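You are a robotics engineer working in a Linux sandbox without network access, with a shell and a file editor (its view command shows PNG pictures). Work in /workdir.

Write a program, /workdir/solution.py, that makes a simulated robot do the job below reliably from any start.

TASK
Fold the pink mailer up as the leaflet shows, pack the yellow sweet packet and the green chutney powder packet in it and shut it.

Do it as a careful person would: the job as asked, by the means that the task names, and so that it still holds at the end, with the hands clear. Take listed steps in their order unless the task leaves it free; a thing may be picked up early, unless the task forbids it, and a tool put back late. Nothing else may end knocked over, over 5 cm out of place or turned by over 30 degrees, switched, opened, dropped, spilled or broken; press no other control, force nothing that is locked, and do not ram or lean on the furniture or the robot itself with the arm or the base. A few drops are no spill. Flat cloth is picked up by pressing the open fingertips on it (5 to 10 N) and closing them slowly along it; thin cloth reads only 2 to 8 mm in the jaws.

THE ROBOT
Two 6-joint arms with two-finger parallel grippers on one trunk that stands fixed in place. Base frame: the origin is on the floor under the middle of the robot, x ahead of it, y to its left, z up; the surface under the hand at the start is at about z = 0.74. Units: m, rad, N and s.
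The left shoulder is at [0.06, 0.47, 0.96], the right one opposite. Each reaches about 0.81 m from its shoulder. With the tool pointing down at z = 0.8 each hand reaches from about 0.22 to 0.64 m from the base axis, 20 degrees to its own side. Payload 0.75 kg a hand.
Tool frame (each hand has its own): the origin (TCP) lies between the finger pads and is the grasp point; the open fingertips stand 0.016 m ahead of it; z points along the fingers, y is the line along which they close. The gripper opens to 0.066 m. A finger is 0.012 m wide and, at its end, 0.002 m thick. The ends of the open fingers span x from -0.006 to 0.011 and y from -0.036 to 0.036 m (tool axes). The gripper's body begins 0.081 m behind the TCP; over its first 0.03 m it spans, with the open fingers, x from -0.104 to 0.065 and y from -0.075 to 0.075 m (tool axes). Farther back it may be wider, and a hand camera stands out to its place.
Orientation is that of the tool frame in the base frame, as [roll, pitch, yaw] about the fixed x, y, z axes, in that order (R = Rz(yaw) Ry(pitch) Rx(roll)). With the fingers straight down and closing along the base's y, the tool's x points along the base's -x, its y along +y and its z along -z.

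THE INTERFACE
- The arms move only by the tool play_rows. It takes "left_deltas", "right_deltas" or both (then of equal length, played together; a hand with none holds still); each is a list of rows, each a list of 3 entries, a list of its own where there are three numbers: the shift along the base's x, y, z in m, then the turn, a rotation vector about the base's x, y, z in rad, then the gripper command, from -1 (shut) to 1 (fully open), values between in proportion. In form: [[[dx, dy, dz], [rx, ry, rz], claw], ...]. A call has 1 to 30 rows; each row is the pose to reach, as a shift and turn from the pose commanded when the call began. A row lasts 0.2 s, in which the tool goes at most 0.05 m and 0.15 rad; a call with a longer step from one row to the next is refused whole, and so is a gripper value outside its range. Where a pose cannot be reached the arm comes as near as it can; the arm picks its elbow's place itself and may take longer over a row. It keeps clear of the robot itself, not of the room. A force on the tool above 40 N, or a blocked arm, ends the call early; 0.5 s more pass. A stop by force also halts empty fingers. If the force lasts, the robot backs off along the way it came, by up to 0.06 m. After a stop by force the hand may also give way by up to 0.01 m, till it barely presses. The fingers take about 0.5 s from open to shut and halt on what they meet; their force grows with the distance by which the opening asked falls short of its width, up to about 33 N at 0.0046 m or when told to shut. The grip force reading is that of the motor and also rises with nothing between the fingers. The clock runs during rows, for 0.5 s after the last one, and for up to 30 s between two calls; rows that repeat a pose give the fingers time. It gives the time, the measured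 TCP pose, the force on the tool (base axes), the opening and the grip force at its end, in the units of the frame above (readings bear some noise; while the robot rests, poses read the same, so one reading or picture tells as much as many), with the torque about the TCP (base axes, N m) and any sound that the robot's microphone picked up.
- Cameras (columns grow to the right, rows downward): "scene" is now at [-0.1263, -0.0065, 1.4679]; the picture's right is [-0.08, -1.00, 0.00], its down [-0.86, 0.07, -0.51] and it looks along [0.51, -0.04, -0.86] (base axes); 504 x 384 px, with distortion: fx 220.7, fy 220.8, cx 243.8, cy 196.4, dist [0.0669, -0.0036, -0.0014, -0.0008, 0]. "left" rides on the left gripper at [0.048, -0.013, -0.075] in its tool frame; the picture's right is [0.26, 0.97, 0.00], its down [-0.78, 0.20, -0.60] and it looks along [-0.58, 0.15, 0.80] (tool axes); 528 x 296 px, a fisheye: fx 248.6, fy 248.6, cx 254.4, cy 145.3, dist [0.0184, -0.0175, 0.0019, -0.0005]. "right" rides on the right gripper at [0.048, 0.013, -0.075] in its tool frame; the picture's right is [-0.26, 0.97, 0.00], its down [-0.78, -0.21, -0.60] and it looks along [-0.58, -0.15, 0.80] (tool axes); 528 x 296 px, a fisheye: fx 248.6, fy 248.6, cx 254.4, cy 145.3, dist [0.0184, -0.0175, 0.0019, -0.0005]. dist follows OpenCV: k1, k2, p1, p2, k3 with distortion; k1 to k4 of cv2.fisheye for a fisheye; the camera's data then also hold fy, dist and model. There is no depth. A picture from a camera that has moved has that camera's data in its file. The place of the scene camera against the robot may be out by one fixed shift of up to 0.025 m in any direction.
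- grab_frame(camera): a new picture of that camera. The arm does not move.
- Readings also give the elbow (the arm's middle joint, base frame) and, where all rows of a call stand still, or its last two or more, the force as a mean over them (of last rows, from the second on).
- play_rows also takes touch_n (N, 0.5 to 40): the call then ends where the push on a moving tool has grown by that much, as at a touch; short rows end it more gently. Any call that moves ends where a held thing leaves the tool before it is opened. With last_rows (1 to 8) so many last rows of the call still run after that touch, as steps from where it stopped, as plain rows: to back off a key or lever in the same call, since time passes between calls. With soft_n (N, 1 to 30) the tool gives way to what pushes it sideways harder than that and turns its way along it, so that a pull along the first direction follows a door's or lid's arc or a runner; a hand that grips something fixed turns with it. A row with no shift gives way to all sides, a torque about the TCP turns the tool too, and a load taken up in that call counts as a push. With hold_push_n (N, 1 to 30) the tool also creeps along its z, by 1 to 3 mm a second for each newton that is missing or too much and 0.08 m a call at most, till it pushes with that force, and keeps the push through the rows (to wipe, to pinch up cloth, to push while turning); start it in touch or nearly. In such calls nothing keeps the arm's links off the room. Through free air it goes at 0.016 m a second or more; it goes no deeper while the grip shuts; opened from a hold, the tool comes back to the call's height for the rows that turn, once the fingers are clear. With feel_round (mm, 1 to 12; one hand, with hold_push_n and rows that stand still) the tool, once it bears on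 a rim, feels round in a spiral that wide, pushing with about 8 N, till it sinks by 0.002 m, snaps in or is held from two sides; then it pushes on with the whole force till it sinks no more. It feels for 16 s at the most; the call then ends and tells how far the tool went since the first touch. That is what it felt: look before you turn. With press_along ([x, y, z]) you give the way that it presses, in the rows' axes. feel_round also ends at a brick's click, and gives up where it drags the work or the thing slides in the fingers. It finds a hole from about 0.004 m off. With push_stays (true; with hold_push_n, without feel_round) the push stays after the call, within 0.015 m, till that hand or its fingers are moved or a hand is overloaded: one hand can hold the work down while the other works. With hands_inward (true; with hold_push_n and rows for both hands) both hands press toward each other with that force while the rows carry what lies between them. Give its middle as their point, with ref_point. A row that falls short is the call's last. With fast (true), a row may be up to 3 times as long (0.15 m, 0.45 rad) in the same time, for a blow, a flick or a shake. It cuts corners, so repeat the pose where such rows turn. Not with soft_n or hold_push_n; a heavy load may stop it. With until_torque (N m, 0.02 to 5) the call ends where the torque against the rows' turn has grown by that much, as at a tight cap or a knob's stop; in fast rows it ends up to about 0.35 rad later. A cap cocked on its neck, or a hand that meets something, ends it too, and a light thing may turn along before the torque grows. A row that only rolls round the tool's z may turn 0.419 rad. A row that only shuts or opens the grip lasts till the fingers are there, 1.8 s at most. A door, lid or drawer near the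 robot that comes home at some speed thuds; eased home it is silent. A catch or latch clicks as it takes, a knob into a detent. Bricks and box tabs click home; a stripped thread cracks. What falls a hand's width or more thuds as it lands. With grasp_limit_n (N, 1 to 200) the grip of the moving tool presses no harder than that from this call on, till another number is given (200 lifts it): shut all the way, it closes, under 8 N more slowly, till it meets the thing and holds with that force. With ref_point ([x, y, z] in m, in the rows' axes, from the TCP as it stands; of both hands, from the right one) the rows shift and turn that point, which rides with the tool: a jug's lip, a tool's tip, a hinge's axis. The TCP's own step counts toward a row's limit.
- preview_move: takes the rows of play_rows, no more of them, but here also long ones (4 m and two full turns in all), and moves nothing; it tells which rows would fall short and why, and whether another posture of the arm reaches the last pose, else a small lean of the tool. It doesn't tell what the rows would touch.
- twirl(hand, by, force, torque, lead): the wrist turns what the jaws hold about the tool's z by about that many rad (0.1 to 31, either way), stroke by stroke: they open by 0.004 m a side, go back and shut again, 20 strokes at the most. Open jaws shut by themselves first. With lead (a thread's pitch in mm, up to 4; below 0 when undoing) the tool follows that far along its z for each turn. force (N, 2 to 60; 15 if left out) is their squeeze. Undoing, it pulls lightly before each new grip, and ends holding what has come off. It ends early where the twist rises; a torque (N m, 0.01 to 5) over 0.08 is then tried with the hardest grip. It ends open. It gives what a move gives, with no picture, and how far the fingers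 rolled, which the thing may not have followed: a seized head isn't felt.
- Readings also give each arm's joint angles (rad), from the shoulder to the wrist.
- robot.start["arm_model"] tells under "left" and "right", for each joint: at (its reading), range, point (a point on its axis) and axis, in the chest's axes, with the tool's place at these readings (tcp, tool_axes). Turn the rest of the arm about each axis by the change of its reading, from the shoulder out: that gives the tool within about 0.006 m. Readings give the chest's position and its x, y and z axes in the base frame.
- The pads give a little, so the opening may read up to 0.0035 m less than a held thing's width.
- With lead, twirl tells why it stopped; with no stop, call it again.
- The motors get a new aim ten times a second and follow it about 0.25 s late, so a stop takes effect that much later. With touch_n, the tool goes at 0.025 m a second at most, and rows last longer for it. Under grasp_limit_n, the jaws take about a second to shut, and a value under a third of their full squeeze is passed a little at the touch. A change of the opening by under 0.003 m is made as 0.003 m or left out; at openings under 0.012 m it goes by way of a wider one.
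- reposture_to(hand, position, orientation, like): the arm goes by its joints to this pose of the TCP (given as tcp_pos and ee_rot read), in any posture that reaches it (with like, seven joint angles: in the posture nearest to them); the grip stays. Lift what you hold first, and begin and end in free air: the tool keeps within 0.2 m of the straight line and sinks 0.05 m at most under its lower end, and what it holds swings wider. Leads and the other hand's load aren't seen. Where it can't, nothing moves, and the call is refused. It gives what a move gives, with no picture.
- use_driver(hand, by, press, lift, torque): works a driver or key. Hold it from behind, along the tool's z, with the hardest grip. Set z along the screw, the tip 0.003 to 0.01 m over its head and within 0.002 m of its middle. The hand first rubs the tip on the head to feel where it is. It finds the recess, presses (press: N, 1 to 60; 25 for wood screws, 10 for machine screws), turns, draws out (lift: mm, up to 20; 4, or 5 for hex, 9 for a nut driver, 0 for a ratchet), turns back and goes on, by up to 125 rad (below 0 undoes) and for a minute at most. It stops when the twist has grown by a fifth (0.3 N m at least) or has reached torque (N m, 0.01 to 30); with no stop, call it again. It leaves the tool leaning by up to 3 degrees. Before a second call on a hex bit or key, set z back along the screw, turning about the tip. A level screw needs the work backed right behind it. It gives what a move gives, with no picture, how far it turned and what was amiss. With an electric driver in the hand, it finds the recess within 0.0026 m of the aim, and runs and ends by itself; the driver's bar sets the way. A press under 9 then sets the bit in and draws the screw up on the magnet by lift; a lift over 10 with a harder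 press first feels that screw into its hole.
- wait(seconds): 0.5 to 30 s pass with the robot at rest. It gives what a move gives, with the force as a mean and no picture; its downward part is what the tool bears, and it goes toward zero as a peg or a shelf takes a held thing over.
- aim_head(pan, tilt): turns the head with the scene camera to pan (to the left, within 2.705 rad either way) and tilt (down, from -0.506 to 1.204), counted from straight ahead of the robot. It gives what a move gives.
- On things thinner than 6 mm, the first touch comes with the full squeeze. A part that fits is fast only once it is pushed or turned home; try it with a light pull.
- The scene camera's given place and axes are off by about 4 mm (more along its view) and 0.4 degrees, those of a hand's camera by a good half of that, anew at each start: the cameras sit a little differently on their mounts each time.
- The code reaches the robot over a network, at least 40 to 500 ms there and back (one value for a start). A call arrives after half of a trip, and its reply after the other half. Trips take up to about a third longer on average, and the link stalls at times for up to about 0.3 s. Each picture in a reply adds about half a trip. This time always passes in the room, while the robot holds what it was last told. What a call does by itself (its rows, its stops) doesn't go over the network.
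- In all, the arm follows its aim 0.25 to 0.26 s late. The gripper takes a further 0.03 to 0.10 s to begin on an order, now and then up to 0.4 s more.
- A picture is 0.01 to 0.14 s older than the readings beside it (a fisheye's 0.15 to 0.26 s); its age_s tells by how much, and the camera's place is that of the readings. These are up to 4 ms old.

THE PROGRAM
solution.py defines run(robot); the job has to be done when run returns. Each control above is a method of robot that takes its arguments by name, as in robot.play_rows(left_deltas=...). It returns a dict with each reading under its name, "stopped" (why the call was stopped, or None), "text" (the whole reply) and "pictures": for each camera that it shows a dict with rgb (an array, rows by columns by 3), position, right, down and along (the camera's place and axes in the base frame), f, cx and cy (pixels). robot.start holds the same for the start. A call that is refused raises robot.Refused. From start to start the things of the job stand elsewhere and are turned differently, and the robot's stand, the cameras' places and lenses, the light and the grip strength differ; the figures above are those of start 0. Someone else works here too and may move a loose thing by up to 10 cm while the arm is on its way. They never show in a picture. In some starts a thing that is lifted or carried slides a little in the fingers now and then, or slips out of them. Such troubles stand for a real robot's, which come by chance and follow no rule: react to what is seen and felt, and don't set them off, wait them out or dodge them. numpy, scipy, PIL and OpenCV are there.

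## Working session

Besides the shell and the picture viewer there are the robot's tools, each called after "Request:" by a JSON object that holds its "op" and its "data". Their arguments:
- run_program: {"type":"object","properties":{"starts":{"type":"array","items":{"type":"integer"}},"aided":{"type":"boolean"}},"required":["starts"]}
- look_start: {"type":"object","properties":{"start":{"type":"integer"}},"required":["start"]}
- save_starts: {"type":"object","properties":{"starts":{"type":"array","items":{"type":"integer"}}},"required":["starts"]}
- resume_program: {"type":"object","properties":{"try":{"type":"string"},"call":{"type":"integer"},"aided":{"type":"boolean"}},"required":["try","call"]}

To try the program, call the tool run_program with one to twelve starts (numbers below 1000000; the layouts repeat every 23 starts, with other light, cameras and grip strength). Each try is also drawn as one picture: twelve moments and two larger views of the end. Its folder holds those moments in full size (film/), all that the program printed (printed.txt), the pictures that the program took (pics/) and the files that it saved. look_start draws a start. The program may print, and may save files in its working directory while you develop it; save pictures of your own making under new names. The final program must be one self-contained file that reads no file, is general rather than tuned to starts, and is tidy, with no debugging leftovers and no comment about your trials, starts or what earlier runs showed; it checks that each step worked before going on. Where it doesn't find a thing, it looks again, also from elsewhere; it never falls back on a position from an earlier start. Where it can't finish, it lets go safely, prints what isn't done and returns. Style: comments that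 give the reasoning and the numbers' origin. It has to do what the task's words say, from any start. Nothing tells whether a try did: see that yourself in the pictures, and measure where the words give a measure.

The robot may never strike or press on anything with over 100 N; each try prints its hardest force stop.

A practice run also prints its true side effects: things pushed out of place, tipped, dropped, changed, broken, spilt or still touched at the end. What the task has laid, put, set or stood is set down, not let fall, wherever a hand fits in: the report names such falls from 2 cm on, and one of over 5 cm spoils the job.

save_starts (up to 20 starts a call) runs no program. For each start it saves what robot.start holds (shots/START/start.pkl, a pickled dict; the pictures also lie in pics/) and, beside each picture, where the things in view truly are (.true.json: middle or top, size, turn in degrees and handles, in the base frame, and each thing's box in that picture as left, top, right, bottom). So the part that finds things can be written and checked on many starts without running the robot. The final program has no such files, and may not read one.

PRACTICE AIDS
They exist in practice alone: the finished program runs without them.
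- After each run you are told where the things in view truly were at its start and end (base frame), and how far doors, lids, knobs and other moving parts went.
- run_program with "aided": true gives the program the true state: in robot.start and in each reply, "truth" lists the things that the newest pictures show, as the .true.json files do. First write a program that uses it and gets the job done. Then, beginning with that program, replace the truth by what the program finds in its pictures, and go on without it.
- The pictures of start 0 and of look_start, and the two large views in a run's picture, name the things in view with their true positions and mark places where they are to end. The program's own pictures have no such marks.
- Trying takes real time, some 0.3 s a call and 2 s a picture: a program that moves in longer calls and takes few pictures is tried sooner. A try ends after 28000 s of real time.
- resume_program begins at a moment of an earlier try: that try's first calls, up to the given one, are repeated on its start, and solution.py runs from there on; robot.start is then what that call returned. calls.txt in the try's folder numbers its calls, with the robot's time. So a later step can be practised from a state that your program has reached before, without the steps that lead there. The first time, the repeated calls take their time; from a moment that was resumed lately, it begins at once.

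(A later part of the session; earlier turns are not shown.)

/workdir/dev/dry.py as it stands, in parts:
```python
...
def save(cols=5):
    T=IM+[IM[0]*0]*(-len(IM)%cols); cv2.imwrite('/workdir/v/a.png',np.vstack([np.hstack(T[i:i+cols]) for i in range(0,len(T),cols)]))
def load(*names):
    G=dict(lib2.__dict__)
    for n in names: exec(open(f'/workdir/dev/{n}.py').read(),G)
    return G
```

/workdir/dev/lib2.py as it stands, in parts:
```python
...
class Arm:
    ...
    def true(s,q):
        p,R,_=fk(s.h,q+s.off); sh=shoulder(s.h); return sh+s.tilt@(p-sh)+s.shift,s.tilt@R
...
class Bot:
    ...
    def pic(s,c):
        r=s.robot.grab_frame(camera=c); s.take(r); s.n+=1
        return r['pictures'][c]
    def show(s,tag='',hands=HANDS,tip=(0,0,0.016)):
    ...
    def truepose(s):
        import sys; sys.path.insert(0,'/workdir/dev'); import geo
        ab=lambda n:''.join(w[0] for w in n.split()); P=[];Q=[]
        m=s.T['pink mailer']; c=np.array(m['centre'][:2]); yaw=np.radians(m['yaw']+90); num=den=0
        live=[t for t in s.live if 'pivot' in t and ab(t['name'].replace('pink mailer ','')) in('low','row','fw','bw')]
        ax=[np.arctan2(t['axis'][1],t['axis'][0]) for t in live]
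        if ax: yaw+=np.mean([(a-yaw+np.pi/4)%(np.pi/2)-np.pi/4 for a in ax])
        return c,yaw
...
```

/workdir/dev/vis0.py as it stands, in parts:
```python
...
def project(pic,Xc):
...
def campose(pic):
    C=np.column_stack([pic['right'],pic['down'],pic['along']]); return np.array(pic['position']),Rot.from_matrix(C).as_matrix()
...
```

Request:
{"op": "resume_program", "data": {"try": "037_start3", "call": 92, "aided": true}}

```text
start 3: the program ran to its end; ended at 430 s after 88 calls; force stops 0; side effects: none; picture: runs/038_start3/film.png
truly, at the start (base frame, m): pink mailer middle [0.334, -0.015, 0.741], turned -90.0 degrees; yellow sweet packet middle [0.421, 0.314, 0.751], turned 158.0 degrees; pink mailer inside top [0.338, -0.015, 0.743], turned -90.0 degrees; green chutney powder packet middle [0.551, -0.204, 0.749], turned -39.0 degrees; pink mailer left wall top middle [0.334, 0.143, 0.741], turned to 0.0 degrees (shut 90.0, open 0.0); pink mailer left inner wall middle [0.334, 0.177, 0.741], turned to 0.0 degrees (shut 90.0, open 0.0); pink mailer left back ear middle [0.421, 0.098, 0.741], turned to 0.0 degrees (shut 90.0, open 0.0); pink mailer left outer wall middle [0.334, 0.108, 0.741], turned to -0.0 degrees (shut 90.0, open 0.0); pink mailer left lid wing middle [0.509, 0.088, 0.741], turned to 0.0 degrees (shut 90.0, open 0.0); pink mailer left front ear middle [0.248, 0.098, 0.741], turned to -0.0 degrees (shut 90.0, open 0.0); pink mailer back wall middle [0.423, -0.015, 0.741], turned to -0.0 degrees (shut 90.0, open 0.0); pink mailer lid middle [0.509, -0.015, 0.741], turned to -0.0 degrees (shut 90.0, open 0.0); pink mailer front wall middle [0.247, -0.015, 0.741], turned to 0.0 degrees (shut 90.0,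 open 0.0); pink mailer tuck flap middle [0.592, -0.015, 0.741], turned to -0.0 degrees (shut 90.0, open 0.0); pink mailer right back ear middle [0.421, -0.127, 0.741], turned to 0.0 degrees (shut 90.0, open 0.0); pink mailer right outer wall middle [0.334, -0.137, 0.741], turned to -0.0 degrees (shut 90.0, open 0.0)
truly, at the end (base frame, m): pink mailer middle [0.383, 0.0, 0.741], turned -89.0 degrees; yellow sweet packet middle [0.414, 0.262, 0.751], turned 168.0 degrees; pink mailer inside top [0.387, 0.0, 0.743], turned -89.0 degrees; green chutney powder packet middle [0.551, -0.204, 0.749], turned -39.0 degrees; pink mailer left inner wall middle [0.381, 0.159, 0.808], turned to 37.2 degrees (shut 90.0, open 0.0); pink mailer lid middle [0.486, 0.002, 0.85], turned to 0.5 degrees (shut 90.0, open 0.0); pink mailer front wall middle [0.326, -0.001, 0.773], turned to 89.5 degrees (shut 90.0, open 0.0); pink mailer left wall top middle [0.381, 0.148, 0.777], turned to 4.6 degrees (shut 90.0, open 0.0); pink mailer right front ear middle [0.352, -0.087, 0.772], turned to 92.5 degrees (shut 90.0, open 0.0); pink mailer right back ear middle [0.43, -0.089, 0.779], turned to 83.9 degrees (shut 90.0, open 0.0); pink mailer right inner wall middle [0.385, -0.147, 0.824], turned to 8.0 degrees (shut 90.0, open 0.0); pink mailer right lid wing middle [0.488, -0.101, 0.85], turned to 0.3 degrees (shut 90.0, open 0.0); pink mailer back wall middle [0.452, 0.001, 0.771], turned to 66.3 degrees (shut 90.0, open 0.0); pink mailer right wall top middle [0.385, -0.133, 0.793], turned to 8.1 degrees (shut 90.0, open 0.0); pink mailer right outer wall middle [0.385, -0.111, 0.766], turned to 50.3 degrees (shut 90.0, open 0.0); pink mailer left lid wing middle [0.479, 0.103, 0.853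], turned to 17.0 degrees (shut 90.0, open 0.0)
truly, parts that move: pink mailer left wall top turns from 90 (shut) to 0 (open) degrees: 0 at the start, 0 to 15.5 on the way, 4.6 at the end; pink mailer left inner wall turns from 90 (shut) to 0 (open) degrees: 0 at the start, 0 to 65.8 on the way, 37.2 at the end; pink mailer left back ear turns from 90 (shut) to 0 (open) degrees: 0 at the start, -51 to 74.3 on the way, 53 at the end; pink mailer left outer wall turns from 90 (shut) to 0 (open) degrees: -0 at the start, -0 to 65.1 on the way, 65.1 at the end; pink mailer left lid wing turns from 90 (shut) to 0 (open) degrees: 0 at the start, 0 to 35.2 on the way, 17 at the end; pink mailer left front ear turns from 90 (shut) to 0 (open) degrees: -0 at the start, -58.3 to 154.1 on the way, 91.7 at the end; pink mailer back wall turns from 90 (shut) to 0 (open) degrees: -0 at the start, -0 to 154.5 on the way, 66.3 at the end; pink mailer lid turns from 90 (shut) to 0 (open) degrees: -0 at the start, -0.1 to 6.2 on the way, 0.5 at the end
25] 90 R [ 14.5 -88.1 21.1] e[-3.4 2.9 1.1] f[ 2 0 -3] g0
   d(0,1,0.0)  rbe=91 | ?
[126] 148 R [ 35.9 -58.9 23.9] e[ 2.9 -0.8 0.8] f[-2 -2 1] g0
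   d(0,1,0.0)  bw=79 rbe=141 | ?
   d(0,1,0.0)  rfe=92 | ?
[129] ear R [ 37.2 -144. 20.4] e[ 1.6 -1.2 -0.2] f[ 2 2 -2] g0
   d(0,1,0.0)  rbe=84 | ?
[132] square R [ 57.7 -71.1 56.2] e[-1.8 0.9 0.9] f[ 6 2 -2] g0
   d(0,1,0.0)  bw=92 | ?
   d(0,1,0.0)   | ?
[135] square R [-60.3 -72.8 56.1] e[ 2.9 -2.8 -0.3] f[-3 -2 1] g0
   d(0,1,0.0)  fw=90 | ?
   d(0,1,0.0)   | ?
   d(2,-0,-0.0)   | ?
[138] ears L [-16.6 22.6 90.7] e[ 1.3 0.6 -1.4] f[ 0 -1 -2] g0 R [ -1.4 -171.3 60.8] e[ 0.5 -1.3 0.7] f[-2 -1 2] g0
right inner wall (r68.8,a-0.1,s-1.8) d-1,0 w-0.0 |(r64.6,a-0.1,s-1.2) d-1,0 w-0.0 |(r63.5,a9.9,s-1.8) d-1,0 w2.8 |(r63.3,a26.4,s-2.0) d-1,0 w13.8 |(r57.9,a54.7,s-4.2) d-1,0 w19.4 |(r59.4,a64.6,s-3.8) d-1,0 w21.8 |
[148] scooped R [ -4.2 -157.6 60.4] e[-4.2 5.5 0.2] f[-1 -3 -1] g52
   d(-1,0,0.0)  bw=90 riw=14 row=14 rwt=15 | ?
[152] under R [ -0.9 -192.5 5.4] e[-1. -0.2 -0.8] f[-2 -1 2] g66
   d(-1,0,0.0)  riw=7 row=1 rwt=7 | ?
[153] 45 R [ -1.7 -151.7 80. ] e[-1.7 1.9 -0.1] f[-1 -1 -3] g66
   d(-1,0,0.0)  bw=89 rbe=85 riw=13 row=43 rwt=15 | ?
[154] 93 R [ -2.5 -68.4 96.4] e[-2.5 -1.1 -2. ] f[-3 -4 2] g66
   d(-1,0,0.0)  rbe=90 riw=16 row=90 rwt=20 | ?
   d(-1,0,0.0)   | ?
[157] side up R [ 3.1 -208.1 108.6] e[ 3.1 -0.1 -0.3] f[ 2 2 -2] g66
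   d(-1,0,0.0)  rbe=86 riw=8 rwt=8 | ?
   d(0,0,0.0)  row=50 | ?
[159] right up L [ -4.5 22. 120.5] e[ 0.2 0.3 -1.7] f[ 0 0 -3] g0 R [ 2.7 -192.2 137.6] e[ 2.6 -0.2 -0.2] f[ 2 1 -3] g66
left inner wall (r68.9,a-0.5,s2.6) d0,0 w0.0 |(r63.8,a-0.4,s1.8) d0,0 w0.0 |(r62.5,a9.9,s2.3) d0,0 w2.6 |(r62.5,a27.8,s2.2) d0,0 w13.6 |(r62.7,a52.8,s1.7) d0,0 w38.9 |(r62.9,a64.1,s1.7) d0,0 w50.4 |
[169] scooped L [ -1.9 159.2 63.5] e[-2. -3.9 3.3] f[0 3 2] g52
   d(0,0,0.0)  liw=22 lwt=1 | ?
[173] under L [ 12.9 197.8 17.7] e[12.8 5.5 11.5] f[-3 8 19] g64
   d(0,0,0.0)  low=1 lwt=2 | ?
[174] 45 L [ -1.3 155.2 78.9] e[-1.3 1.6 -1.1] f[ 0 3 -3] g66
   d(0,0,0.0)  bw=66 lbe=46 liw=45 low=26 lwt=13 rbe=84 | ?
[175] 93 L [ -0.3 66.1 100.1] e[-0.3 -1.2 1.6] f[-2 3 0] g66
   d(0,0,0.0)  bw=58 lbe=74 liw=66 low=65 lwt=16 | ?
   d(0,0,0.0)  lwt=15 | ?
[178] side up L [ 1.6 206.7 109.2] e[ 1.6 -1.3 0.3] f[ 2 -1 -2] g66
   d(0,0,0.0)  bw=66 lbe=53 liw=37 lwt=5 l=0 | ?
   d(0,0,0.0)   | ?
[180] sides up L [ 0.6 190.6 138.3] e[ 0.5 -1.5 0.5] f[ 2 -1 -2] g66 R [ -3.7 -22.3 123.4] e[ 1. -0.6 1.1] f[ 0 0 -1] g0
```

```bash
cd /workdir; head -32 runs/038_start3/printed.txt | cut -c1-150
```

```text
[98] 90 L [-26.5 91.7 28.6] e[-2.8 -0.5 -0.4] f[-2 2 2] g0
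   d(1,-1,0.0)  fw=86 lfe=81 l=0 | ?
[99] 148 L [-42.9 53.7 26.7] e[-4.6 -3.3 0.9] f[2 1 2] g0
   d(1,-1,0.0)  fw=78 lfe=154 | ?
   d(1,-1,0.0)   | ?
[102] ear L [-42. 143. 24.7] e[-1. 0. -0.6] f[ 2 -2 -4] g0
   d(1,-1,0.0)  lfe=92 | ?
[105] 90 L [ 44.8 108.1 31. ] e[27.2 17.1 11.5] f[7 8 2] g0
   d(-3,-2,2.3)  bw=94 lbe=33 | ?
[106] 148 L [70. 88.8 31.3] e[37. 30.6 8.3] f[-2 17 11] g0
   d(-0,-4,0.0)  bw=80 lbe=58 llw=34 l=6 | ?
   d(1,-4,0.0)  bw=79 lbe=59 llw=35 | ?
[109] ear L [ 34.6 141.2 20.9] e[-0.7 -1.5 0.6] f[ 3 -1 -3] g0
   d(-0,-4,0.0)  bw=92 lbe=40 llw=17 l=1 | ?
[111] left ears L [ -0. 169.3 58.8] e[-0.1 -0.7 -1.2] f[ 2 0 -3] g0 R [-11.4 -21.5 93.3] e[ 2.5 -1.6 1.2] f[ 0 0 -2] g0
[118] 90 R [-23.9 -90.8 29.9] e[-0.2 1.4 0.9] f[-1 -2 2] g0
   d(0,1,0.0)  fw=88 rfe=86 | ?
[119] 148 R [-43.3 -53.9 26.3] e[-5. 3. 0.5] f[2 0 2] g0
   d(0,1,0.0)  fw=76 rfe=155 | ?
   d(0,1,0.0)   | ?
[122] ear R [ -40.1 -144. 24.4] e[ 0.9 -1.1 -0.8] f[ 2 1 -3] g0
   d(0,1,0.0)  fw=75 rfe=93 | ?
[125] 90 R [ 14.5 -88.1 21.1] e[-3.4 2.9 1.1] f[ 2 0 -3] g0
   d(0,1,0.0)  rbe=91 | ?
[126] 148 R [ 35.9 -58.9 23.9] e[ 2.9 -0.8 0.8] f[-2 -2 1] g0
   d(0,1,0.0)  bw=79 rbe=141 | ?
   d(0,1,0.0)  rfe=92 | ?
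[129] ear R [ 37.2 -144. 20.4] e[ 1.6 -1.2 -0.2] f[ 2 2 -2] g0
   d(0,1,0.0)  rbe=84 | ?
[132] square R [ 57.7 -71.1 56.2] e[-1.8 0.9 0.9] f[ 6 2 -2] g0
   d(0,1,0.0)  bw=92 | ?
   d(0,1,0.0)   | ?
```

```bash
cd /workdir
cat > dev/lay.py <<'E'
import sys; sys.path.insert(0,'/workdir/dev')
import pickle,json,numpy as np,cv2
from vis0 import project,campose
T=[]
for st in range(23):
    s=pickle.load(open(f'/workdir/shots/{st}/start.pkl','rb')); pic=s['pictures']['scene']; c,C=campose(pic); r=0.0035
    X,Y=np.meshgrid(np.arange(0.80,0.10,-r),np.arange(0.53,-0.53,-r),indexing='ij')
    uv=project(pic,(np.c_[X.ravel(),Y.ravel(),np.full(X.size,0.74)]-c)@C).astype(np.float32)
    im=cv2.remap(pic['rgb'],uv[:,0].reshape(X.shape),uv[:,1].reshape(X.shape),cv2.INTER_LINEAR)[...,::-1].copy()
    px=lambda x,y:(int((0.53-y)/r),int((0.80-x)/r))
    for x in (0.2,0.4,0.6):
        for y in (-0.4,-0.2,0,0.2,0.4): cv2.circle(im,px(x,y),1,(255,255,0),-1)
    j=json.load(open(f'/workdir/shots/{st}/pics/000_scene.true.json'))
    for t in j['things']:
        if 'packet' in t['name']:
            a=np.radians(t['yaw']); R=np.array([[np.cos(a),-np.sin(a)],[np.sin(a),np.cos(a)]]); P=np.array([[1,1],[1,-1],[-1,-1],[-1,1]])*t['size'][:2]/2@R.T+t['centre'][:2]
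            cv2.polylines(im,[np.array([px(*p) for p in P])],True,(0,0,255),1)
    cv2.putText(im,str(st),(3,14),0,0.5,(0,255,255),2); T.append(im)
T.append(T[0]*0); cv2.imwrite('/workdir/v/a.png',np.vstack([np.hstack(T[i:i+6]) for i in range(0,24,6)]))
E
cd dev; python3 lay.py
```

```text
(no output)
```

View /workdir/v/a.png

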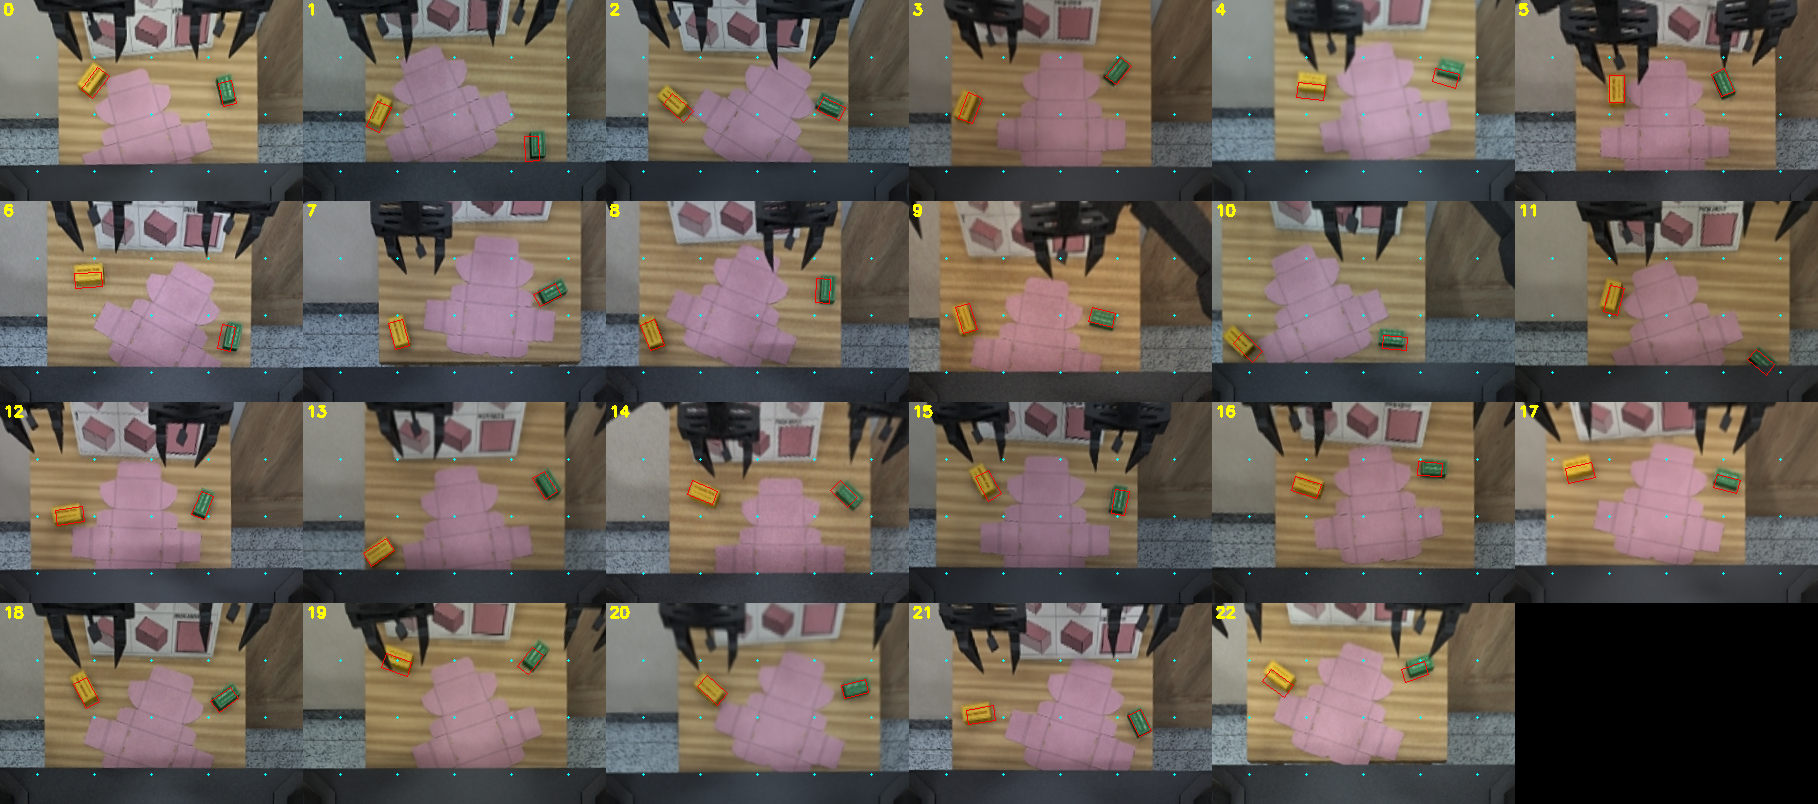

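```bash
cd /workdir; ls dev; wc -l dev/*.py; cat mk
```

```text
__pycache__
an1.py
an2.py
an3.py
an4.py
an5.py
an6.py
an7.py
an8.py
an9.py
dims.py
dry.py
e1.py
e10.py
e2.py
e3.py
e4.py
e5.py
e6.py
e7.py
e8.py
e9.py
fits.pkl
geo.py
lay.py
lib.py
lib2.py
mosaic.png
p1.py
p2.py
p3.py
p4.py
p5.py
poses.npy
pts.pkl
r.py
s1.py
s2.py
s3.py
s4.py
sheet.py
st.py
vis0.py
   24 dev/an1.py
   24 dev/an2.py
   22 dev/an3.py
   13 dev/an4.py
   33 dev/an5.py
   15 dev/an6.py
   12 dev/an7.py
   15 dev/an8.py
   15 dev/an9.py
   37 dev/dims.py
   44 dev/dry.py
   19 dev/e1.py
   17 dev/e10.py
   25 dev/e2.py
   19 dev/e3.py
   15 dev/e4.py
    9 dev/e5.py
    6 dev/e6.py
   31 dev/e7.py
    6 dev/e8.py
   24 dev/e9.py
  113 dev/geo.py
   19 dev/lay.py
   83 dev/lib.py
  189 dev/lib2.py
   16 dev/p1.py
    4 dev/p2.py
   10 dev/p3.py
   17 dev/p4.py
    5 dev/p5.py
    6 dev/r.py
   26 dev/s1.py
   45 dev/s2.py
   26 dev/s3.py
   29 dev/s4.py
   20 dev/sheet.py
   41 dev/st.py
   49 dev/vis0.py
 1123 total
#!/bin/bash
cd /workdir; f=""; for a in "$@"; do f="$f dev/$a.py"; done; cat $f > solution.py; python3 -m py_compile solution.py
```

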